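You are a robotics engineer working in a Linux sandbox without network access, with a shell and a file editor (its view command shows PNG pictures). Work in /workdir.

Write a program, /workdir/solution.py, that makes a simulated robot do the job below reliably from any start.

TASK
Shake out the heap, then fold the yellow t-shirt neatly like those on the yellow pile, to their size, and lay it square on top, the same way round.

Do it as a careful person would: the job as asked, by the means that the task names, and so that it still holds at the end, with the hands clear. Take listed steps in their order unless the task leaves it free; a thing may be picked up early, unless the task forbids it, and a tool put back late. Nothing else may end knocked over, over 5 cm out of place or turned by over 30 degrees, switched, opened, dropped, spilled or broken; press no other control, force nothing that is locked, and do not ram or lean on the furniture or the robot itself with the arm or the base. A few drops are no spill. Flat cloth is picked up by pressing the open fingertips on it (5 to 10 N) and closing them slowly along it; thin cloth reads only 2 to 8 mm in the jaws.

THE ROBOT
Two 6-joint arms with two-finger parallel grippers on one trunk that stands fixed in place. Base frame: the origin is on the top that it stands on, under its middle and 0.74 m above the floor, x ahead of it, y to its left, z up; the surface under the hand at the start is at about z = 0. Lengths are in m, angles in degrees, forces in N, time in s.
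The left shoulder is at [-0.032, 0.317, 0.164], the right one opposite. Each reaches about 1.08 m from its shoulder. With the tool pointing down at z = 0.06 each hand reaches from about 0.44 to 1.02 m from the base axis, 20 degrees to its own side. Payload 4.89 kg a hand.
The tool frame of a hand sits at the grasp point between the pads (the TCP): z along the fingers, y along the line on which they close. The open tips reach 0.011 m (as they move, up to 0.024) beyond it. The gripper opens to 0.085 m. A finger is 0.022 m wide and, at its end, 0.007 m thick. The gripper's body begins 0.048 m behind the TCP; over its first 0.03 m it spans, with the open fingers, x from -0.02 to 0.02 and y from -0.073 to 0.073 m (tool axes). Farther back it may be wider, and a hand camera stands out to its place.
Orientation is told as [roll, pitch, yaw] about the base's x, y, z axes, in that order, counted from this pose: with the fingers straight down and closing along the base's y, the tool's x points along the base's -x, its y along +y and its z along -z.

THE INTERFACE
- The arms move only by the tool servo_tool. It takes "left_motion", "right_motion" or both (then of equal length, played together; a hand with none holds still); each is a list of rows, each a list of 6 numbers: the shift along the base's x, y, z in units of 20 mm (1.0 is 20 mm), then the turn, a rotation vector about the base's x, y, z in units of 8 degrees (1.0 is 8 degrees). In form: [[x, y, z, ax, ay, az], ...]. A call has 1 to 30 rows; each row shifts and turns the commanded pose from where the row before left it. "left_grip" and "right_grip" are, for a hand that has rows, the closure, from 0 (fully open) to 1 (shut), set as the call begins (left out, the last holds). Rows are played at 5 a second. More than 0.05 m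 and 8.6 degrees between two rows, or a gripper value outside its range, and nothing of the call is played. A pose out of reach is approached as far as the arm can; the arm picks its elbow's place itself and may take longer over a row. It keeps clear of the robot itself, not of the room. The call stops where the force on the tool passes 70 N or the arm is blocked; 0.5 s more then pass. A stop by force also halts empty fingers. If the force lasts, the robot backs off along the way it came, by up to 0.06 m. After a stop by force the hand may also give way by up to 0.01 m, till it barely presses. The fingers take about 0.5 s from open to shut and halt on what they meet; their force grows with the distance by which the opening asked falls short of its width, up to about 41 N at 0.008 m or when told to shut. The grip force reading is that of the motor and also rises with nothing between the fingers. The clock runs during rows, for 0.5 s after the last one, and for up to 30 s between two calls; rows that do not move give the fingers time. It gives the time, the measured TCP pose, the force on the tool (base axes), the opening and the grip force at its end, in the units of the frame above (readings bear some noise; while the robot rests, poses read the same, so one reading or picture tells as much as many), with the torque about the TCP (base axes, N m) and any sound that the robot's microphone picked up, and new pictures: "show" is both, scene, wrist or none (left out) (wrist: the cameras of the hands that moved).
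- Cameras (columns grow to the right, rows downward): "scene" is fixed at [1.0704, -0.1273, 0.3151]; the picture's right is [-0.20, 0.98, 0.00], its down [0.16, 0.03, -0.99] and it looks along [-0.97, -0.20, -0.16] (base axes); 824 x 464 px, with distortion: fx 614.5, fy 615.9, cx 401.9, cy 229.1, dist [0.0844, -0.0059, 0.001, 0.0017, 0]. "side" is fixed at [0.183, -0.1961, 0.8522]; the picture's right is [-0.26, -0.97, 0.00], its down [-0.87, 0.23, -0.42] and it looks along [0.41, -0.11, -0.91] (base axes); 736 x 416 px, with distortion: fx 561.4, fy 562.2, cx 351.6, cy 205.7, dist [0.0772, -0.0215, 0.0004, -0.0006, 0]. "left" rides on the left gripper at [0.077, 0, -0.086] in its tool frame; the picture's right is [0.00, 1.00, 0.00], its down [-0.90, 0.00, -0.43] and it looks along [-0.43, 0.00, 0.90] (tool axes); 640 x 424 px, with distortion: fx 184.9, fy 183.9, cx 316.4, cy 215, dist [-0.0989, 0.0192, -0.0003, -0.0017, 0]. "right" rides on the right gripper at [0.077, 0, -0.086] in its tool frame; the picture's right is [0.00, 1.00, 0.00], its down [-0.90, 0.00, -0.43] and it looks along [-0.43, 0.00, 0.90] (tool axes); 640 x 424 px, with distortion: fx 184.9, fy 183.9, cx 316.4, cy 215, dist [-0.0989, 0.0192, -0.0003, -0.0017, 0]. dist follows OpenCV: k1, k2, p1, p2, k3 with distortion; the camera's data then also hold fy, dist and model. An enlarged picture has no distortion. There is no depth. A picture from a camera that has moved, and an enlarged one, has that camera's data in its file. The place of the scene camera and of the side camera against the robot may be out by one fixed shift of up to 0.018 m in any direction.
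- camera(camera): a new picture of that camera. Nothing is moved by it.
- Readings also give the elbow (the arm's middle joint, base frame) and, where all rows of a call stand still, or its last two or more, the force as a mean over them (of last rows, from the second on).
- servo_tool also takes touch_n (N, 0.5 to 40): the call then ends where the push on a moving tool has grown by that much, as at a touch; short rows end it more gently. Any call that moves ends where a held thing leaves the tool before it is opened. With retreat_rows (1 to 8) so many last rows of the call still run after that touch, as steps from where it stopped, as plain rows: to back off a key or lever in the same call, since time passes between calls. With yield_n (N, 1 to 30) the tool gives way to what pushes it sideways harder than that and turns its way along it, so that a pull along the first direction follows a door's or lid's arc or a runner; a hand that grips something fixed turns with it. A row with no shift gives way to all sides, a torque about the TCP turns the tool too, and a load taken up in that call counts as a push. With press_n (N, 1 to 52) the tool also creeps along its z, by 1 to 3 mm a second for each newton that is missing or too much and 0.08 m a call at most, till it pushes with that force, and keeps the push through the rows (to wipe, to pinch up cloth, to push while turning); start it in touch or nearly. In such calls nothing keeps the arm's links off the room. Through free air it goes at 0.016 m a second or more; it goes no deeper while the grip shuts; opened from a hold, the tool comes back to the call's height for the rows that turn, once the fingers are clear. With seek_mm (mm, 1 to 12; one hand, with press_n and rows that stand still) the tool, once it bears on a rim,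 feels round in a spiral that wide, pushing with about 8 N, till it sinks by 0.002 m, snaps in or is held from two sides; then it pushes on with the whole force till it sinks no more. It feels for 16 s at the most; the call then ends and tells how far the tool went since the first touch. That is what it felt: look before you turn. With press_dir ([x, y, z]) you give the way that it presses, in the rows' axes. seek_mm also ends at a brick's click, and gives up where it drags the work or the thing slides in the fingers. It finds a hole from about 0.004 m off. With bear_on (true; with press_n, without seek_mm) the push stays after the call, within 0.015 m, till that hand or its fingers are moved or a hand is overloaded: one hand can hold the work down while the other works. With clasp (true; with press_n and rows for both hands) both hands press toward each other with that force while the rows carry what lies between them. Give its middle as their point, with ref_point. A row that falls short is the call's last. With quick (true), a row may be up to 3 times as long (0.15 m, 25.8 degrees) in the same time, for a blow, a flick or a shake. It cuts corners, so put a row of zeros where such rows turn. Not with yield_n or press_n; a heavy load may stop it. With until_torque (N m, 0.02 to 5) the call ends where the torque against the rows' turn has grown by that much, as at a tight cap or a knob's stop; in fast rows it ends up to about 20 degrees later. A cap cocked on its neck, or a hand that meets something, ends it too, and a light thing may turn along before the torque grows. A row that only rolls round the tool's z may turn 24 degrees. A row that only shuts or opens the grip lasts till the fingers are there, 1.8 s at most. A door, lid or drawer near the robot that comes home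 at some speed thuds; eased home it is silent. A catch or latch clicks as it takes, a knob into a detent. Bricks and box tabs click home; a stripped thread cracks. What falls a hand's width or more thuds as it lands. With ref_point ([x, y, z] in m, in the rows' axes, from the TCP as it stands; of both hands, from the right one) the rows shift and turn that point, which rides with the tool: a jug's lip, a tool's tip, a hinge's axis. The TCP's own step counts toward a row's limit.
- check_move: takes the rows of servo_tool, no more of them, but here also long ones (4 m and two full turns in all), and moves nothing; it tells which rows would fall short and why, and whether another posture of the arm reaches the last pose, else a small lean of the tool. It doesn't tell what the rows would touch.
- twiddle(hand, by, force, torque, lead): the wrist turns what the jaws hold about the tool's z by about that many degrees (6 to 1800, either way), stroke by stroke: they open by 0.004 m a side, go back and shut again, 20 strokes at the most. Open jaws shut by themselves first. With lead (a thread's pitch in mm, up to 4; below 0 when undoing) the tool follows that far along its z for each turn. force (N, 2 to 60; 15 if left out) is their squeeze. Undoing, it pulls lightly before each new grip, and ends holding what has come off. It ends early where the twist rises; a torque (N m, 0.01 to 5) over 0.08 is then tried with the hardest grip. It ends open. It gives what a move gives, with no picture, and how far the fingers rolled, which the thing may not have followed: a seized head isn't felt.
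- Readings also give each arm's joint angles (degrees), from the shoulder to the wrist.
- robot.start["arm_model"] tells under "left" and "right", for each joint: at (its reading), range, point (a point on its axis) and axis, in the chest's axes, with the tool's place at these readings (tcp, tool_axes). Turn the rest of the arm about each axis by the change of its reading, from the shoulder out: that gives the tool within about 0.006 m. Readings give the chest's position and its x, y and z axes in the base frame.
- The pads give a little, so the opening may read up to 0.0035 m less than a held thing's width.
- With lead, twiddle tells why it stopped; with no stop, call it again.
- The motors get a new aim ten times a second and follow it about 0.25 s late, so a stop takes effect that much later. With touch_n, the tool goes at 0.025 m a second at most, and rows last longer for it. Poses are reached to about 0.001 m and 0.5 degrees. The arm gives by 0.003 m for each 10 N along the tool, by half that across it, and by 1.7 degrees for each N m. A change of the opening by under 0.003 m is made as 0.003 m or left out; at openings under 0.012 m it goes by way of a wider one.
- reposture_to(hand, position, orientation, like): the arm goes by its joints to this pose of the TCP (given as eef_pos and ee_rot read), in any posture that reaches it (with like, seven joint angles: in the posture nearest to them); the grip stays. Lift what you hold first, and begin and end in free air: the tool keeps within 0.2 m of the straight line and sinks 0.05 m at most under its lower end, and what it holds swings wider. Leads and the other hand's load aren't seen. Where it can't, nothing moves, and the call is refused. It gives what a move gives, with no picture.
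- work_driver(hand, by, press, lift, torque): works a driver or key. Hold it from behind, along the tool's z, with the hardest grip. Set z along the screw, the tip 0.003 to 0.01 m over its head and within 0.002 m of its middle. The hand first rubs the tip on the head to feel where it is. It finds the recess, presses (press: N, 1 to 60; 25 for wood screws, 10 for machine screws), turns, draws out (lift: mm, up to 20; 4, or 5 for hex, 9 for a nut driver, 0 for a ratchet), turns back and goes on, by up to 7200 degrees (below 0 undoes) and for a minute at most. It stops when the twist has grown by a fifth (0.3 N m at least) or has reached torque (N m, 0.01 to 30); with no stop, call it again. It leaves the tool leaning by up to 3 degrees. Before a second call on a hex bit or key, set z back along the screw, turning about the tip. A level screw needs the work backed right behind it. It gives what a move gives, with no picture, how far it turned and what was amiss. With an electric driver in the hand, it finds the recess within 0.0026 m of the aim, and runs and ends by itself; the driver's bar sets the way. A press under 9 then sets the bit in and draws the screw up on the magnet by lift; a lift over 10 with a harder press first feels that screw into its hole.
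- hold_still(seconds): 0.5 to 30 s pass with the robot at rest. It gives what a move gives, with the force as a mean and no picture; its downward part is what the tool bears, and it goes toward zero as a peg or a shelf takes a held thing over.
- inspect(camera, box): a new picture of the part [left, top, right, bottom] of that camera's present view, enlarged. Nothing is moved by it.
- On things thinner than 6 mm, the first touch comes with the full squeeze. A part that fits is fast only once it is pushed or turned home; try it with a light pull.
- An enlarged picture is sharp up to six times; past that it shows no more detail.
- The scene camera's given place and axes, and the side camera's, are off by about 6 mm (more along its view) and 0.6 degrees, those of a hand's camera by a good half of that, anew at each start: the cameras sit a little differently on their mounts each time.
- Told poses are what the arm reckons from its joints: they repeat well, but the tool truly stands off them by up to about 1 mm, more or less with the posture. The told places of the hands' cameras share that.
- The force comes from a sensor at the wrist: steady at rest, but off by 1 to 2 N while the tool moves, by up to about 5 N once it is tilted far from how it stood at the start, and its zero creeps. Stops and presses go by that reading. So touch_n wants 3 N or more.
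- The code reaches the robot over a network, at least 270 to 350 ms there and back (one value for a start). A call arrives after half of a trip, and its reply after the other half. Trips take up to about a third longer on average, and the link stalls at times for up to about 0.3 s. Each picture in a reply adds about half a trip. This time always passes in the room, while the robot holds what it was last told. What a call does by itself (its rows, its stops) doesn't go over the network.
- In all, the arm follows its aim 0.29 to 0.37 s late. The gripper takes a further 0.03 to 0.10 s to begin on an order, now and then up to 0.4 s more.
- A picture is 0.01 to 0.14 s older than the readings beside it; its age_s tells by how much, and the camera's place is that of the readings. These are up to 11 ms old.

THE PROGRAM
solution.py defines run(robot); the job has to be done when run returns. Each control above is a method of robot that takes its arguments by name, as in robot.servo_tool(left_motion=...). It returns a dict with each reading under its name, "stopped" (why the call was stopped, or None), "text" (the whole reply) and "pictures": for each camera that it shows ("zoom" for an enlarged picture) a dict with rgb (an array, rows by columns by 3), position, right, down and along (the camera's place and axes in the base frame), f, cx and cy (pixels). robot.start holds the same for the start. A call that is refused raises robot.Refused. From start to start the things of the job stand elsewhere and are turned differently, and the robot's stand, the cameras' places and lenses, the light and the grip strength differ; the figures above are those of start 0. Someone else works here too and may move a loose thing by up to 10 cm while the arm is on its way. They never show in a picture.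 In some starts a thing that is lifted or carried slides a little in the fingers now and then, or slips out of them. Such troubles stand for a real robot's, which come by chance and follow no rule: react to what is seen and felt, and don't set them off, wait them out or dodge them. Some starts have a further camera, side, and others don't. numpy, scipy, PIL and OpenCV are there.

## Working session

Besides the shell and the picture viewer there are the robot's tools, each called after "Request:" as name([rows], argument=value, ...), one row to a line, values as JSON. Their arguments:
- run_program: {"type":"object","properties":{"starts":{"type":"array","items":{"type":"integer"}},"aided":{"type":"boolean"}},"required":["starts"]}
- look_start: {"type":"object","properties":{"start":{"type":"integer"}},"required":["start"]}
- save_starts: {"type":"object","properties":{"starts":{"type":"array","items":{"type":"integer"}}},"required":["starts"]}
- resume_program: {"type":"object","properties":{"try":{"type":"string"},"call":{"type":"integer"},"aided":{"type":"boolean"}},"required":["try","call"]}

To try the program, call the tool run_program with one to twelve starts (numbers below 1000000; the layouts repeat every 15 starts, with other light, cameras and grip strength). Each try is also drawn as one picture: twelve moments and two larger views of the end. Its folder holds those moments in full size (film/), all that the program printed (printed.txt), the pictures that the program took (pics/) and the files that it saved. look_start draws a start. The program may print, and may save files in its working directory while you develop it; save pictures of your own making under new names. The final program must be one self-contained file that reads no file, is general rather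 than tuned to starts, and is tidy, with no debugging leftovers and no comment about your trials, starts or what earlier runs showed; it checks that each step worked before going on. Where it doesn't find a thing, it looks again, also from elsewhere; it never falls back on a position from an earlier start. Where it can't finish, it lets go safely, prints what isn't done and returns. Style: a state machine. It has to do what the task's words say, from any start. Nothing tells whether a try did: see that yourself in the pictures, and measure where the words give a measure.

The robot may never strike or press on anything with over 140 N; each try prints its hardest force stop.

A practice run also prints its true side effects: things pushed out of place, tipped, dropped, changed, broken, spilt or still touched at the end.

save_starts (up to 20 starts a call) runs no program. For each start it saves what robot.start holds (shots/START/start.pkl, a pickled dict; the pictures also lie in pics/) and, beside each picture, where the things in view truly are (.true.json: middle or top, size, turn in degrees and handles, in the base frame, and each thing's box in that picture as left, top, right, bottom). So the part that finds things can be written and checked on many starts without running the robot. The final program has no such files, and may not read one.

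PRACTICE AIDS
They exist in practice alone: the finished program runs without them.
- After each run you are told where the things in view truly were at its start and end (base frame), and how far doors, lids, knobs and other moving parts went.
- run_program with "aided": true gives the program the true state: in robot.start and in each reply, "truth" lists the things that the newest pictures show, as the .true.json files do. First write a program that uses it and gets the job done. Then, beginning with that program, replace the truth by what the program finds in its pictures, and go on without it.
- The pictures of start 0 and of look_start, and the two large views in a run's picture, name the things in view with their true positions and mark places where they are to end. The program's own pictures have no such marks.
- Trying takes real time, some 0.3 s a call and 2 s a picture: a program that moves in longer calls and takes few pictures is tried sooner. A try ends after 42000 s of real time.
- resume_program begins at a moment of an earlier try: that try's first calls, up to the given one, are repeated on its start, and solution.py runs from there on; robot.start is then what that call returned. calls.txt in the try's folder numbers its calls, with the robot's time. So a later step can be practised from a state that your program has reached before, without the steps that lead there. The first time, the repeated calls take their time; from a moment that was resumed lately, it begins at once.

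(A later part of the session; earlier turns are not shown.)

Request:
run_program(starts=[9,10,11,12,14,3,4,13], aided=true)

```text
start 9: the program ran to its end; ended at 218 s after 78 calls; force stops 0; side effects: none; picture: runs/015_start9/film.png
truly, at the start (base frame, m): yellow t-shirt middle [0.374, 0.415, 0.032], its own corners (two of the hem, then the upper outer ends) [[0.399, 0.339, 0.001], [0.373, 0.407, 0.001], [0.456, 0.488, 0.001], [0.314, 0.341, 0.001]], the middle of its top edge [0.374, 0.502, 0.005], 21% lying open
truly, at the end (base frame, m): yellow t-shirt middle [0.116, -0.195, 0.058], its own corners (two of the hem, then the upper outer ends) [[0.217, -0.151, 0.046], [0.211, -0.245, 0.048], [0.119, -0.185, 0.054], [0.118, -0.136, 0.057]], the middle of its top edge [0.219, -0.193, 0.045], 28% lying open; folded yellow t-shirt middle [0.131, -0.193, 0.031], turned -93.0 degrees; folded yellow t-shirt middle [0.141, -0.193, 0.01], turned -96.0 degrees

start 10: the program ran to its end; ended at 152 s after 56 calls; force stops 0; side effects: none; picture: runs/015_start10/film.png
truly, at the start (base frame, m): yellow t-shirt middle [0.375, 0.391, 0.032], its own corners (two of the hem, then the upper outer ends) [[0.36, 0.313, 0.001], [0.37, 0.385, 0.001], [0.483, 0.415, 0.001], [0.287, 0.357, 0.001]], the middle of its top edge [0.418, 0.467, 0.005], 21% lying open
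truly, at the end (base frame, m): yellow t-shirt middle [0.482, 0.087, 0.005], its own corners (two of the hem, then the upper outer ends) [[0.259, 0.218, 0.007], [0.266, -0.075, 0.005], [0.553, -0.09, 0.008], [0.554, 0.224, 0.001]], the middle of its top edge [0.67, 0.094, 0.002], 85% lying open; folded yellow t-shirt middle [0.152, -0.183, 0.031], turned -97.0 degrees; folded yellow t-shirt middle [0.162, -0.187, 0.01], turned -100.0 degrees

start 11: the program ran to its end; ended at 181 s after 65 calls; force stops 0; side effects: none; picture: runs/015_start11/film.png
truly, at the start (base frame, m): yellow t-shirt middle [0.379, 0.36, 0.032], its own corners (two of the hem, then the upper outer ends) [[0.352, 0.286, 0.001], [0.373, 0.356, 0.001], [0.489, 0.367, 0.001], [0.286, 0.34, 0.001]], the middle of its top edge [0.433, 0.429, 0.005], 21% lying open
truly, at the end (base frame, m): yellow t-shirt middle [0.113, -0.226, 0.059], its own corners (two of the hem, then the upper outer ends) [[0.194, -0.108, 0.066], [0.215, -0.224, 0.067], [0.113, -0.203, 0.071], [0.16, -0.168, 0.046]], the middle of its top edge [0.127, -0.296, 0.089], 28% lying open; folded yellow t-shirt middle [0.143, -0.185, 0.031], turned -84.0 degrees; folded yellow t-shirt middle [0.155, -0.176, 0.01], turned -86.0 degrees

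start 12: the program ran to its end; ended at 213 s after 80 calls; force stops 1, the hardest at 70 N; side effects: none; picture: runs/015_start12/film.png
truly, at the start (base frame, m): yellow t-shirt middle [0.386, 0.359, 0.032], its own corners (two of the hem, then the upper outer ends) [[0.389, 0.28, 0.001], [0.382, 0.352, 0.001], [0.485, 0.407, 0.001], [0.308, 0.306, 0.001]], the middle of its top edge [0.41, 0.443, 0.005], 21% lying open
truly, at the end (base frame, m): yellow t-shirt middle [0.176, -0.2, 0.038], its own corners (two of the hem, then the upper outer ends) [[0.065, -0.125, 0.073], [0.05, -0.243, 0.061], [0.238, -0.261, 0.013], [0.235, -0.107, 0.004]], the middle of its top edge [0.351, -0.213, 0.002], 48% lying open; folded yellow t-shirt middle [0.125, -0.189, 0.031], turned -92.0 degrees; folded yellow t-shirt middle [0.135, -0.189, 0.01], turned -95.0 degrees

start 14: the program ran to its end; ended at 214 s after 81 calls; force stops 1, the hardest at 70 N; side effects: none; picture: runs/015_start14/film.png
truly, at the start (base frame, m): yellow t-shirt middle [0.323, 0.371, 0.032], its own corners (two of the hem, then the upper outer ends) [[0.317, 0.292, 0.001], [0.319, 0.365, 0.001], [0.428, 0.407, 0.001], [0.239, 0.327, 0.001]], the middle of its top edge [0.357, 0.451, 0.005], 21% lying open
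truly, at the end (base frame, m): yellow t-shirt middle [0.103, -0.209, 0.052], its own corners (two of the hem, then the upper outer ends) [[0.221, -0.097, 0.066], [0.228, -0.241, 0.066], [0.168, -0.244, 0.056], [0.027, -0.154, 0.002]], the middle of its top edge [0.128, -0.255, 0.092], 37% lying open; folded yellow t-shirt middle [0.137, -0.176, 0.031], turned -91.0 degrees; folded yellow t-shirt middle [0.147, -0.173, 0.01], turned -93.0 degrees

start 3: the program ran to its end; ended at 120 s after 46 calls; force stops 0; side effects: none; picture: runs/015_start3/film.png
truly, at the start (base frame, m): yellow t-shirt middle [0.276, 0.382, 0.032], its own corners (two of the hem, then the upper outer ends) [[0.272, 0.303, 0.001], [0.272, 0.376, 0.001], [0.38, 0.42, 0.001], [0.193, 0.336, 0.001]], the middle of its top edge [0.308, 0.463, 0.005], 21% lying open; folded yellow t-shirt middle [0.135, -0.177, 0.031], turned -88.0 degrees; folded yellow t-shirt middle [0.145, -0.172, 0.01], turned -90.0 degrees
truly, at the end (base frame, m): yellow t-shirt middle [0.504, 0.093, 0.006], its own corners (two of the hem, then the upper outer ends) [[0.687, 0.24, 0.022], [0.68, -0.049, 0.019], [0.425, -0.071, 0.007], [0.429, 0.255, 0.001]], the middle of its top edge [0.311, 0.093, 0.002], 82% lying open; folded yellow t-shirt middle [0.135, -0.177, 0.031], turned -88.0 degrees; folded yellow t-shirt middle [0.145, -0.172, 0.01], turned -90.0 degrees

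start 4: the program ran to its end; ended at 175 s after 65 calls; force stops 0; side effects: none; picture: runs/015_start4/film.png
truly, at the start (base frame, m): yellow t-shirt middle [0.269, 0.396, 0.032], its own corners (two of the hem, then the upper outer ends) [[0.261, 0.317, 0.001], [0.265, 0.39, 0.001], [0.375, 0.429, 0.001], [0.184, 0.355, 0.001]], the middle of its top edge [0.305, 0.476, 0.005], 21% lying open; light switch rocker middle [0.736, 0.7, 0.453], turned to 7.0 degrees (shut -7.0, open 7.0); folded yellow t-shirt middle [0.158, -0.193, 0.031], turned -91.0 degrees
truly, at the end (base frame, m): yellow t-shirt middle [0.385, 0.109, 0.007], its own corners (two of the hem, then the upper outer ends) [[0.508, 0.07, 0.02], [0.328, -0.138, 0.008], [0.542, -0.001, 0.011], [0.336, 0.356, 0.008]], the middle of its top edge [0.461, 0.229, 0.002], 53% lying open; folded yellow t-shirt middle [0.158, -0.193, 0.031], turned -91.0 degrees; folded yellow t-shirt middle [0.168, -0.191, 0.01], turned -94.0 degrees
truly, parts that move: light switch rocker turns from -7 (shut) to 7 (open) degrees: 7 at the start, 7 to 7 on the way, 7 at the end

start 13: the program ran to its end; ended at 122 s after 47 calls; force stops 0; side effects: none; picture: runs/015_start13/film.png
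truly, at the start (base frame, m): yellow t-shirt middle [0.39, 0.416, 0.032], its own corners (two of the hem, then the upper outer ends) [[0.405, 0.338, 0.001], [0.388, 0.409, 0.001], [0.482, 0.477, 0.001], [0.321, 0.351, 0.001]], the middle of its top edge [0.402, 0.502, 0.005], 20% lying open
truly, at the end (base frame, m): yellow t-shirt middle [0.508, 0.098, 0.007], its own corners (two of the hem, then the upper outer ends) [[0.675, 0.219, 0.033], [0.657, -0.042, 0.026], [0.422, -0.072, 0.001], [0.448, 0.256, 0.001]], the middle of its top edge [0.316, 0.103, 0.002], 77% lying open; folded yellow t-shirt middle [0.146, -0.188, 0.031], turned -106.0 degrees; folded yellow t-shirt middle [0.155, -0.188, 0.01], turned -108.0 degrees
```

```bash
cd /workdir; for s in 9 10 11 12 14 3 4 13; do echo "== $s"; grep -v '^#' runs/015_start$s/log.txt | cut -c1-260; done; cat tools/m5.py
```

```text
== 9
variant 0
   TRUTH {'own_corners': [[0.399,0.339,0.001],[0.373,0.407,0.001],[0.456,0.488,0.001],[0.314,0.341,0.001]],'neck': [0.374,0.502,0.005],'lies_open': 0.21,'top_z': 0.111}
   TRUTH {'own_corners': [[0.47,0.198,0.002],[0.465,0.166,0.001],[0.464,-0.087,0.003],[0.487,0.326,0.001]],'neck': [0.487,0.111,0.002],'lies_open': 0.41,'top_z': 0.047}
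line [ 0.456 -0.108] [0.488 0.344] 0.4531313275420273
   TRUTH {'own_corners': [[0.6,0.25,0.002],[0.588,-0.064,0.003],[0.33,-0.114,0.008],[0.333,0.331,0.001]],'neck': [0.432,0.103,0.006],'lies_open': 0.67,'top_z': 0.027}
see 0.0018 0.0102 [-0.08   0.289] 86 hem dir -2.1586915642191937 neck dir -6.959056820069589
   TRUTH {'own_corners': [[0.289,0.242,0.018],[0.292,-0.06,0.008],[0.522,-0.134,0.01],[0.528,0.283,0.001]],'neck': [0.631,0.09,0.002],'lies_open': 0.83,'top_z': 0.031}
see 0.004 0.004 [0.007 0.383] 603 hem dir 179.34586851067058 neck dir -179.06202781788485
   TRUTH {'own_corners': [[0.686,0.243,0.002],[0.698,-0.06,0.012],[0.424,-0.071,0.019],[0.363,0.249,0.005]],'neck': [0.307,0.004,0.003],'lies_open': 0.85,'top_z': 0.028}
see 0.0037 0.0015 [0.023 0.393] 0 hem dir 2.2177180518154676 neck dir 15.774672259931851
NO ROOM {('right', 'wall'): -0.002}
NO ROOM {('right', 'wall'): np.float64(-0.002)}
   TRUTH {'own_corners': [[0.686,0.241,0.004],[0.689,-0.063,0.002],[0.385,-0.161,0.006],[0.372,0.239,0.001]],'neck': [0.269,0.065,0.002],'lies_open': 0.94,'top_z': 0.026}
see 0.004 0.0013 [0.007 0.422] 0 hem dir 0.8289938177749936 neck dir 4.093941437268517
side [(np.float64(0.218), np.float64(0.12513560378106556)), (np.float64(0.13499999999999998), np.float64(0.40213202979220525))]
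[0.0048, 0.0037]
   TRUTH {'own_corners': [[0.692,0.232,0.003],[0.685,0.038,0.018],[0.379,0.085,0.018],[0.378,0.238,0.001]],'neck': [0.271,0.065,0.002],'lies_open': 0.75,'top_z': 0.03}
strip 0.0014 0.427 [(np.float64(0.093), np.float64(0.144)), (np.float64(0.098), np.float64(0.192)), (np.float64(0.102), np.float64(0.155)), (np.float64(0.106), np.float64(0.15)), (np.float64(0.097), np.float64(0.143))]
side [(np.float64(0.18), np.float64(0.10897377165887344)), (np.float64(0.131), np.float64(0.407))]
[0.0037, 0.0027]
   TRUTH {'own_corners': [[0.69,0.151,0.015],[0.688,0.049,0.018],[0.38,0.081,0.018],[0.382,0.131,0.018]],'neck': [0.272,0.066,0.002],'lies_open': 0.58,'top_z': 0.032}
strip 0.0016 0.429 [(np.float64(0.094), np.float64(0.094)), (np.float64(0.098), np.float64(0.097)), (np.float64(0.099), np.float64(0.1)), (np.float64(0.1), np.float64(0.105)), (np.float64(0.089), np.float64(0.106))]
NO ROOM {('left', 'wall'): -0.011, ('right', 'wall'): -0.02}
NO ROOM {('left', 'wall'): np.float64(-0.011), ('right', 'wall'): np.float64(-0.02)}
[0.0031, 0.0037]
   TRUTH {'own_corners': [[0.303,0.121,0.018],[0.317,0.023,0.017],[0.385,0.086,0.018],[0.387,0.136,0.015]],'neck': [0.279,0.067,0.002],'lies_open': 0.31,'top_z': 0.037}
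packet 0.0014 0.234 [(np.float64(0.094), np.float64(0.094)), (np.float64(0.096), np.float64(0.099)), (np.float64(0.096), np.float64(0.103)), (np.float64(0.094), np.float64(0.108))]
carry turn -6.099742654950887
   TRUTH {'own_corners': [[0.217,-0.151,0.046],[0.211,-0.245,0.048],[0.119,-0.185,0.054],[0.118,-0.136,0.057]],'neck': [0.219,-0.193,0.045],'lies_open': 0.28,'top_z': 0.088}
== 10
variant 1
   TRUTH {'own_corners': [[0.36,0.313,0.001],[0.37,0.385,0.001],[0.483,0.415,0.001],[0.287,0.357,0.001]],'neck': [0.418,0.467,0.005],'lies_open': 0.21,'top_z': 0.111}
   TRUTH {'own_corners': [[0.568,0.351,0.002],[0.421,0.21,0.017],[0.452,-0.108,0.007],[0.483,0.26,0.001]],'neck': [0.365,0.122,0.002],'lies_open': 0.47,'top_z': 0.049}
line [ 0.462 -0.122] [0.572 0.348] 0.48270073544588676
   TRUTH {'own_corners': [[0.33,0.354,0.004],[0.432,0.152,0.002],[0.318,-0.125,0.022],[0.61,0.201,0.009]],'neck': [0.511,-0.04,0.002],'lies_open': 0.67,'top_z': 0.04}
see 0.0085 0.0023 [-0.087  0.209] 542 hem dir -173.0746437941856 neck dir 135.75762291906017
   TRUTH {'own_corners': [[0.631,0.266,0.003],[0.64,-0.025,0.003],[0.365,-0.09,0.016],[0.381,0.205,0.019]],'neck': [0.34,0.087,0.006],'lies_open': 0.77,'top_z': 0.038}
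see 0.0055 0.0091 [-0.01   0.366] 0 hem dir 2.783226051064475 neck dir -7.775476891664417
   TRUTH {'own_corners': [[0.483,0.054,0.002],[0.46,-0.108,0.004],[0.472,0.132,0.014],[0.518,0.388,0.006]],'neck': [0.358,0.281,0.002],'lies_open': 0.6,'top_z': 0.036}
line [ 0.46  -0.114] [0.526 0.384] 0.5023544565344275
   TRUTH {'own_corners': [[0.51,0.071,0.013],[0.323,-0.148,0.012],[0.559,-0.016,0.011],[0.319,0.352,0.005]],'neck': [0.487,0.226,0.002],'lies_open': 0.56,'top_z': 0.023}
see 0.0101 0.0036 [0.045 0.202] 0 hem dir -179.278208519001 neck dir -140.24014014375155
   TRUTH {'own_corners': [[0.259,0.218,0.007],[0.266,-0.075,0.005],[0.553,-0.09,0.008],[0.554,0.224,0.001]],'neck': [0.67,0.094,0.002],'lies_open': 0.85,'top_z': 0.029}
see 0.0034 0.0048 [-0.015  0.425] 582 hem dir 179.55987986813943 neck dir -179.80157126008254
== 11
variant 2
   TRUTH {'own_corners': [[0.352,0.286,0.001],[0.373,0.356,0.001],[0.489,0.367,0.001],[0.286,0.34,0.001]],'neck': [0.433,0.429,0.005],'lies_open': 0.21,'top_z': 0.111}
   TRUTH {'own_corners': [[0.52,0.342,0.002],[0.513,0.215,0.044],[0.458,-0.103,0.006],[0.438,0.291,0.001]],'neck': [0.368,0.117,0.014],'lies_open': 0.48,'top_z': 0.045}
line [ 0.46  -0.116] [0.514 0.344] 0.4631587200949584
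   TRUTH {'own_corners': [[0.334,0.347,0.009],[0.462,0.132,0.002],[0.32,-0.12,0.023],[0.607,0.212,0.01]],'neck': [0.514,-0.03,0.002],'lies_open': 0.62,'top_z': 0.044}
see 0.0107 0.0027 [-0.078  0.214] 520 hem dir -178.2753598769201 neck dir 136.4710039171252
   TRUTH {'own_corners': [[0.613,0.262,0.005],[0.627,-0.013,0.002],[0.342,-0.111,0.009],[0.381,0.225,0.017]],'neck': [0.343,0.098,0.006],'lies_open': 0.75,'top_z': 0.028}
see 0.0034 0.0079 [-0.082  0.378] 0 hem dir 2.389846088260102 neck dir 12.392244664563387
   TRUTH {'own_corners': [[0.668,0.236,0.004],[0.666,-0.058,0.002],[0.373,-0.121,0.009],[0.34,0.312,0.007]],'neck': [0.26,0.087,0.002],'lies_open': 0.95,'top_z': 0.026}
see 0.0021 0.0025 [-0.007  0.436] 0 hem dir -0.2979476483532118 neck dir -0.8384334442154943
side [(np.float64(0.211), np.float64(0.13023144390304733)), (np.float64(0.141), np.float64(0.4159194441041467))]
[0.0076, 0.0036]
   TRUTH {'own_corners': [[0.679,0.22,0.004],[0.67,0.026,0.02],[0.375,0.099,0.01],[0.359,0.315,0.009]],'neck': [0.265,0.088,0.003],'lies_open': 0.74,'top_z': 0.029}
strip 0.0025 0.437 [(np.float64(0.095), np.float64(0.134)), (np.float64(0.099), np.float64(0.225)), (np.float64(0.101), np.float64(0.15)), (np.float64(0.105), np.float64(0.146)), (np.float64(0.102), np.float64(0.139))]
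side [(np.float64(0.212), np.float64(0.1288947198868842)), (np.float64(0.12300000000000001), np.float64(0.417))]
[0.0036, 0.0032]
   TRUTH {'own_corners': [[0.68,0.178,0.017],[0.678,0.033,0.02],[0.381,0.087,0.011],[0.36,0.092,0.032]],'neck': [0.271,0.083,0.002],'lies_open': 0.59,'top_z': 0.032}
strip 0.0029 0.434 [(np.float64(0.097), np.float64(0.106)), (np.float64(0.101), np.float64(0.104)), (np.float64(0.101), np.float64(0.108)), (np.float64(0.099), np.float64(0.11)), (np.float64(0.093), np.float64(0.116))]
NO ROOM {('left', 'wall'): -0.015, ('right', 'wall'): -0.016}
NO ROOM {('left', 'wall'): np.float64(-0.015), ('right', 'wall'): np.float64(-0.016)}
[0.0044, 0.0048]
   TRUTH {'own_corners': [[0.299,0.152,0.011],[0.304,0.04,0.014],[0.392,0.085,0.009],[0.365,0.088,0.025]],'neck': [0.283,0.078,0.003],'lies_open': 0.3,'top_z': 0.042}
packet 0.0025 0.232 [(np.float64(0.095), np.float64(0.108)), (np.float64(0.097), np.float64(0.106)), (np.float64(0.097), np.float64(0.104)), (np.float64(0.097), np.float64(0.11))]
carry turn 5.928793368890297
   drift left [ 0.0035 -0.0005  0.0019]
   TRUTH {'own_corners': [[0.194,-0.108,0.066],[0.215,-0.224,0.067],[0.113,-0.203,0.071],[0.16,-0.168,0.046]],'neck': [0.127,-0.296,0.089],'lies_open': 0.28,'top_z': 0.097}
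== 12
variant 3
   TRUTH {'own_corners': [[0.389,0.28,0.001],[0.382,0.352,0.001],[0.485,0.407,0.001],[0.308,0.306,0.001]],'neck': [0.41,0.443,0.005],'lies_open': 0.21,'top_z': 0.111}
   TRUTH {'own_corners': [[0.512,0.253,0.002],[0.49,0.202,0.026],[0.464,-0.088,0.005],[0.497,0.314,0.001]],'neck': [0.475,0.089,0.002],'lies_open': 0.39,'top_z': 0.047}
line [ 0.464 -0.112] [0.506 0.336] 0.44996444303966954
   TRUTH {'own_corners': [[0.597,0.261,0.002],[0.578,-0.054,0.012],[0.322,-0.107,0.008],[0.33,0.337,0.003]],'neck': [0.437,0.11,0.006],'lies_open': 0.68,'top_z': 0.027}
see 0.0012 0.0094 [-0.087  0.286] 173 hem dir -3.109414669731752 neck dir -10.716734713867961
   TRUTH {'own_corners': [[0.287,0.239,0.02],[0.284,-0.054,0.013],[0.472,-0.094,0.008],[0.522,0.273,0.028]],'neck': [0.624,0.076,0.002],'lies_open': 0.8,'top_z': 0.029}
see 0.003 0.0027 [-0.006  0.384] 636 hem dir 179.7071196814391 neck dir 177.77935519877232
   TRUTH {'own_corners': [[0.686,0.235,0.028],[0.684,-0.052,0.027],[0.454,-0.116,0.008],[0.455,0.263,0.001]],'neck': [0.343,0.079,0.002],'lies_open': 0.74,'top_z': 0.038}
see 0.0066 0.0033 [0.002 0.353] 0 hem dir 0.5492361054931376 neck dir 0.5539953049091095
   TRUTH {'own_corners': [[0.683,0.256,0.012],[0.693,-0.053,0.007],[0.387,-0.06,0.007],[0.382,0.215,0.001]],'neck': [0.267,0.089,0.002],'lies_open': 0.9,'top_z': 0.026}
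see 0.0013 0.0013 [0.013 0.429] 0 hem dir 1.7909188026864398 neck dir 3.5487648880120726
side [(np.float64(0.187), np.float64(0.13749127755776935)), (np.float64(0.144), np.float64(0.4088966257618825))]
[0.0066, 0.0023]
   TRUTH {'own_corners': [[0.696,0.242,0.013],[0.685,0.053,0.016],[0.389,0.039,0.021],[0.391,0.211,0.001]],'neck': [0.272,0.091,0.002],'lies_open': 0.71,'top_z': 0.036}
strip 0.0009 0.431 [(np.float64(0.102), np.float64(0.143)), (np.float64(0.101), np.float64(0.166)), (np.float64(0.104), np.float64(0.148)), (np.float64(0.108), np.float64(0.145)), (np.float64(0.106), np.float64(0.14))]
side [(np.float64(0.15), np.float64(0.11353739894866638)), (np.float64(0.126), np.float64(0.411))]
[0.0035, 0.0023]
   TRUTH {'own_corners': [[0.696,0.185,0.018],[0.688,0.063,0.013],[0.39,0.046,0.02],[0.382,0.215,0.023]],'neck': [0.273,0.1,0.002],'lies_open': 0.59,'top_z': 0.035}
strip 0.0011 0.432 [(np.float64(0.103), np.float64(0.094)), (np.float64(0.104), np.float64(0.113)), (np.float64(0.105), np.float64(0.101)), (np.float64(0.107), np.float64(0.104)), (np.float64(0.106), np.float64(0.105))]
NO ROOM {('left', 'wall'): -0.019, ('right', 'wall'): -0.025}
NO ROOM {('left', 'wall'): np.float64(-0.019), ('right', 'wall'): np.float64(-0.025)}
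[0.0, 0.0]
   TRUTH {'own_corners': [[0.696,0.185,0.018],[0.688,0.063,0.013],[0.387,0.047,0.021],[0.381,0.215,0.022]],'neck': [0.273,0.1,0.002],'lies_open': 0.59,'top_z': 0.034}
packet 0.0013 0.399 [(np.float64(0.101), np.float64(0.094)), (np.float64(0.103), np.float64(0.098)), (np.float64(0.103), np.float64(0.1)), (np.float64(0.104), np.float64(0.097))]
carry turn -3.8150826266539752
   TRUTH {'own_corners': [[0.065,-0.125,0.073],[0.05,-0.243,0.061],[0.238,-0.261,0.013],[0.235,-0.107,0.004]],'neck': [0.351,-0.213,0.002],'lies_open': 0.48,'top_z': 0.076}
== 14
variant 6
   TRUTH {'own_corners': [[0.317,0.292,0.001],[0.319,0.365,0.001],[0.428,0.407,0.001],[0.239,0.327,0.001]],'neck': [0.357,0.451,0.005],'lies_open': 0.21,'top_z': 0.111}
   TRUTH {'own_corners': [[0.449,0.182,0.001],[0.479,0.175,0.029],[0.462,-0.105,0.016],[0.501,0.32,0.001]],'neck': [0.513,0.107,0.004],'lies_open': 0.43,'top_z': 0.05}
line [ 0.442 -0.132] [0.486 0.328] 0.4620995563728665
   TRUTH {'own_corners': [[0.592,0.261,0.002],[0.593,-0.054,0.007],[0.343,-0.114,0.015],[0.345,0.337,0.007]],'neck': [0.434,0.107,0.006],'lies_open': 0.68,'top_z': 0.027}
see 0.0013 0.0084 [-0.062  0.021] 164 hem dir 0.010819191390836843 neck dir -171.16497938708363
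   TRUTH {'own_corners': [[0.293,0.231,0.017],[0.293,-0.051,0.018],[0.503,-0.119,0.001],[0.546,0.321,0.006]],'neck': [0.631,0.084,0.002],'lies_open': 0.85,'top_z': 0.029}
see 0.0028 0.0031 [-0.002  0.39 ] 636 hem dir 179.9291176263011 neck dir 179.3115691232571
   TRUTH {'own_corners': [[0.714,0.235,0.014],[0.702,-0.046,0.02],[0.442,-0.134,0.001],[0.427,0.302,0.01]],'neck': [0.334,0.09,0.002],'lies_open': 0.81,'top_z': 0.034}
see 0.0071 0.0019 [-0.01   0.379] 0 hem dir 0.3158124829638427 neck dir -1.1964513250036415
   TRUTH {'own_corners': [[0.696,0.252,0.003],[0.7,-0.057,0.011],[0.345,-0.07,0.007],[0.392,0.215,0.001]],'neck': [0.278,0.094,0.002],'lies_open': 0.87,'top_z': 0.025}
see 0.0017 0.0035 [0.002 0.432] 0 hem dir 1.0612233729183973 neck dir 0.5027832896503125
side [(np.float64(0.181), np.float64(0.10532139722575982)), (np.float64(0.143), np.float64(0.41224731662680386))]
[0.0031, 0.0029]
   TRUTH {'own_corners': [[0.706,0.236,0.003],[0.692,0.034,0.025],[0.345,0.035,0.009],[0.395,0.214,0.001]],'neck': [0.28,0.097,0.002],'lies_open': 0.71,'top_z': 0.031}
strip 0.002 0.435 [(np.float64(0.108), np.float64(0.122)), (np.float64(0.112), np.float64(0.159)), (np.float64(0.116), np.float64(0.145)), (np.float64(0.115), np.float64(0.141)), (np.float64(0.107), np.float64(0.14))]
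side [(np.float64(0.141), np.float64(0.11556661619065141)), (np.float64(0.126), np.float64(0.415))]
NO ROOM {('left', 'wall'): -0.001}
NO ROOM {('left', 'wall'): np.float64(-0.001)}
[0.0036, 0.0031]
   TRUTH {'own_corners': [[0.7,0.187,0.032],[0.696,0.051,0.025],[0.348,0.04,0.01],[0.392,0.221,0.011]],'neck': [0.281,0.099,0.002],'lies_open': 0.61,'top_z': 0.032}
strip 0.0019 0.436 [(np.float64(0.107), np.float64(0.1)), (np.float64(0.11), np.float64(0.125)), (np.float64(0.11), np.float64(0.107)), (np.float64(0.109), np.float64(0.108)), (np.float64(0.1), np.float64(0.108))]
NO ROOM {('left', 'wall'): -0.021, ('right', 'wall'): -0.022}
NO ROOM {('left', 'wall'): np.float64(-0.021), ('right', 'wall'): np.float64(-0.022)}
[0.0048, 0.0036]
   TRUTH {'own_corners': [[0.297,0.171,0.013],[0.309,0.04,0.008],[0.361,0.036,0.008],[0.4,0.222,0.013]],'neck': [0.295,0.096,0.002],'lies_open': 0.33,'top_z': 0.04}
packet 0.0021 0.225 [(np.float64(0.107), np.float64(0.106)), (np.float64(0.107), np.float64(0.11)), (np.float64(0.109), np.float64(0.116)), (np.float64(0.108), np.float64(0.111))]
carry turn -1.2829076089595617
   TRUTH {'own_corners': [[0.221,-0.097,0.066],[0.228,-0.241,0.066],[0.168,-0.244,0.056],[0.027,-0.154,0.002]],'neck': [0.128,-0.255,0.092],'lies_open': 0.37,'top_z': 0.096}
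== 3
variant 9
   TRUTH {'own_corners': [[0.272,0.303,0.001],[0.272,0.376,0.001],[0.38,0.42,0.001],[0.193,0.336,0.001]],'neck': [0.308,0.463,0.005],'lies_open': 0.21,'top_z': 0.111}
   TRUTH {'own_corners': [[0.497,0.254,0.007],[0.456,0.207,0.036],[0.46,-0.084,0.003],[0.403,0.318,0.001]],'neck': [0.538,0.127,0.002],'lies_open': 0.39,'top_z': 0.053}
line [ 0.45 -0.12] [0.39  0.326] 0.4500177774266257
   TRUTH {'own_corners': [[0.596,0.253,0.002],[0.568,-0.067,0.006],[0.343,-0.11,0.003],[0.334,0.347,0.004]],'neck': [0.427,0.116,0.006],'lies_open': 0.68,'top_z': 0.024}
see 0.0018 0.0096 [0.091 0.029] 121 hem dir -5.316289628615607 neck dir 162.36681306330343
   TRUTH {'own_corners': [[0.289,0.244,0.009],[0.283,-0.06,0.015],[0.546,-0.135,0.009],[0.548,0.334,0.006]],'neck': [0.636,0.097,0.005],'lies_open': 0.9,'top_z': 0.026}
see 0.0017 0.0028 [-0.     0.401] 657 hem dir -179.44879395693283 neck dir 179.9834923845774
   TRUTH {'own_corners': [[0.686,0.243,0.014],[0.694,-0.049,0.022],[0.451,-0.11,0.008],[0.445,0.311,0.002]],'neck': [0.323,0.092,0.002],'lies_open': 0.81,'top_z': 0.035}
see 0.003 0.0024 [-0.003  0.382] 0 hem dir 2.337882389957407 neck dir -0.7597552850336953
NO ROOM {('right', 'wall'): -0.006}
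NO ROOM {('right', 'wall'): np.float64(-0.006)}
   TRUTH {'own_corners': [[0.687,0.24,0.022],[0.68,-0.049,0.019],[0.425,-0.071,0.007],[0.429,0.255,0.001]],'neck': [0.311,0.093,0.002],'lies_open': 0.82,'top_z': 0.033}
see 0.0038 0.0021 [-0.007  0.387] 0 hem dir 1.3342950788626187 neck dir -1.0968499717396611
== 4
variant 10
   TRUTH {'own_corners': [[0.261,0.317,0.001],[0.265,0.39,0.001],[0.375,0.429,0.001],[0.184,0.355,0.001]],'neck': [0.305,0.476,0.005],'lies_open': 0.21,'top_z': 0.111}
   TRUTH {'own_corners': [[0.57,0.332,0.002],[0.419,0.209,0.007],[0.451,-0.116,0.001],[0.457,0.29,0.002]],'neck': [0.355,0.115,0.002],'lies_open': 0.47,'top_z': 0.062}
line [ 0.458 -0.118] [0.556 0.342] 0.47032329306552534
   TRUTH {'own_corners': [[0.336,0.369,0.014],[0.452,0.163,0.002],[0.328,-0.117,0.011],[0.632,0.195,0.01]],'neck': [0.517,-0.036,0.002],'lies_open': 0.67,'top_z': 0.032}
see 0.0097 0.002 [-0.086  0.214] 596 hem dir -179.59307647667512 neck dir 133.53305823405682
   TRUTH {'own_corners': [[0.618,0.273,0.002],[0.64,0.004,0.002],[0.361,-0.089,0.001],[0.373,0.275,0.025]],'neck': [0.347,0.096,0.006],'lies_open': 0.76,'top_z': 0.036}
see 0.0046 0.0097 [-0.003  0.363] 0 hem dir 3.4197179967175937 neck dir -5.796938225574091
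   TRUTH {'own_corners': [[0.476,0.1,0.006],[0.462,-0.118,0.002],[0.472,0.126,0.004],[0.524,0.377,0.008]],'neck': [0.36,0.272,0.002],'lies_open': 0.62,'top_z': 0.038}
line [ 0.454 -0.118] [0.532 0.372] 0.49616932593621704
   TRUTH {'own_corners': [[0.516,0.076,0.012],[0.335,-0.147,0.003],[0.566,-0.021,0.008],[0.331,0.354,0.03]],'neck': [0.486,0.223,0.003],'lies_open': 0.56,'top_z': 0.035}
see 0.0107 0.0053 [0.056 0.196] 0 hem dir 179.7567692372264 neck dir -142.8827655588252
   TRUTH {'own_corners': [[0.515,0.044,0.002],[0.466,-0.12,0.002],[0.501,0.201,0.053],[0.546,0.363,0.005]],'neck': [0.396,0.231,0.005],'lies_open': 0.48,'top_z': 0.056}
line [ 0.458 -0.124] [0.538 0.36 ] 0.49056701886694337
   TRUTH {'own_corners': [[0.508,0.07,0.02],[0.328,-0.138,0.008],[0.542,-0.001,0.011],[0.336,0.356,0.008]],'neck': [0.461,0.229,0.002],'lies_open': 0.53,'top_z': 0.03}
see 0.0108 0.0043 [0.025 0.196] 0 hem dir 179.34098127001715 neck dir -143.66836159916087
== 13
variant 4
   TRUTH {'own_corners': [[0.405,0.338,0.001],[0.388,0.409,0.001],[0.482,0.477,0.001],[0.321,0.351,0.001]],'neck': [0.402,0.502,0.005],'lies_open': 0.2,'top_z': 0.111}
   TRUTH {'own_corners': [[0.459,0.22,0.001],[0.475,0.162,0.001],[0.46,-0.087,0.007],[0.471,0.316,0.001]],'neck': [0.468,0.116,0.002],'lies_open': 0.37,'top_z': 0.051}
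line [ 0.458 -0.118] [0.496 0.338] 0.4575805939941072
   TRUTH {'own_corners': [[0.577,0.267,0.005],[0.567,-0.035,0.012],[0.328,-0.109,0.008],[0.334,0.34,0.001]],'neck': [0.433,0.104,0.006],'lies_open': 0.67,'top_z': 0.03}
see 0.002 0.008 [-0.063  0.022] 289 hem dir -0.46109637476622534 neck dir -170.5921242464196
   TRUTH {'own_corners': [[0.268,0.225,0.026],[0.273,-0.057,0.015],[0.574,-0.083,0.014],[0.557,0.323,0.009]],'neck': [0.638,0.088,0.002],'lies_open': 0.86,'top_z': 0.035}
see 0.0024 0.0021 [0.004 0.404] 654 hem dir -178.90175547300717 neck dir -179.72184039354164
   TRUTH {'own_corners': [[0.675,0.229,0.026],[0.665,-0.056,0.023],[0.431,-0.083,0.001],[0.457,0.286,0.001]],'neck': [0.33,0.094,0.002],'lies_open': 0.76,'top_z': 0.037}
see 0.0021 0.0027 [-0.014  0.368] 0 hem dir -0.4129977209425987 neck dir -3.280250520177462
NO ROOM {('left', 'wall'): -0.003, ('right', 'wall'): -0.001}
NO ROOM {('left', 'wall'): np.float64(-0.003), ('right', 'wall'): np.float64(-0.001)}
   TRUTH {'own_corners': [[0.675,0.219,0.033],[0.657,-0.042,0.026],[0.422,-0.072,0.001],[0.448,0.256,0.001]],'neck': [0.316,0.103,0.002],'lies_open': 0.77,'top_z': 0.047}
see 0.0025 0.0017 [-0.012  0.372] 0 hem dir -1.3531092447138067 neck dir -3.8011641787843047
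import sys,glob;sys.path.insert(0,'tools')
from geo import *
# usage: m5.py run n [x0 x1 y0 y1 res]
d=sys.argv[1]; n=int(sys.argv[2]); box=[float(v) for v in sys.argv[3:]] or [0.1,0.72,-0.25,0.42,0.0014]
ims=[ortho(loadpic(f),*box) for f in sorted(glob.glob(f'runs/{d}/pics/*_zoom.png'))[-n:]]
k=min(4,len(ims))
while len(ims)%k: ims.append(ims[0]*0)
Image.fromarray(np.vstack([np.hstack(ims[i:i+k]) for i in range(0,len(ims),k)])).save('view/o.png')
```

```bash
cd /workdir && python3 tools/m5.py 015_start9 8 0.0 0.76 -0.34 0.36 0.0015 && cp view/o.png view/a.png && python3 tools/m5.py 015_start14 8 0.0 0.76 -0.34 0.36 0.0015 && cp view/o.png view/b.png
```

```text
(no output)
```

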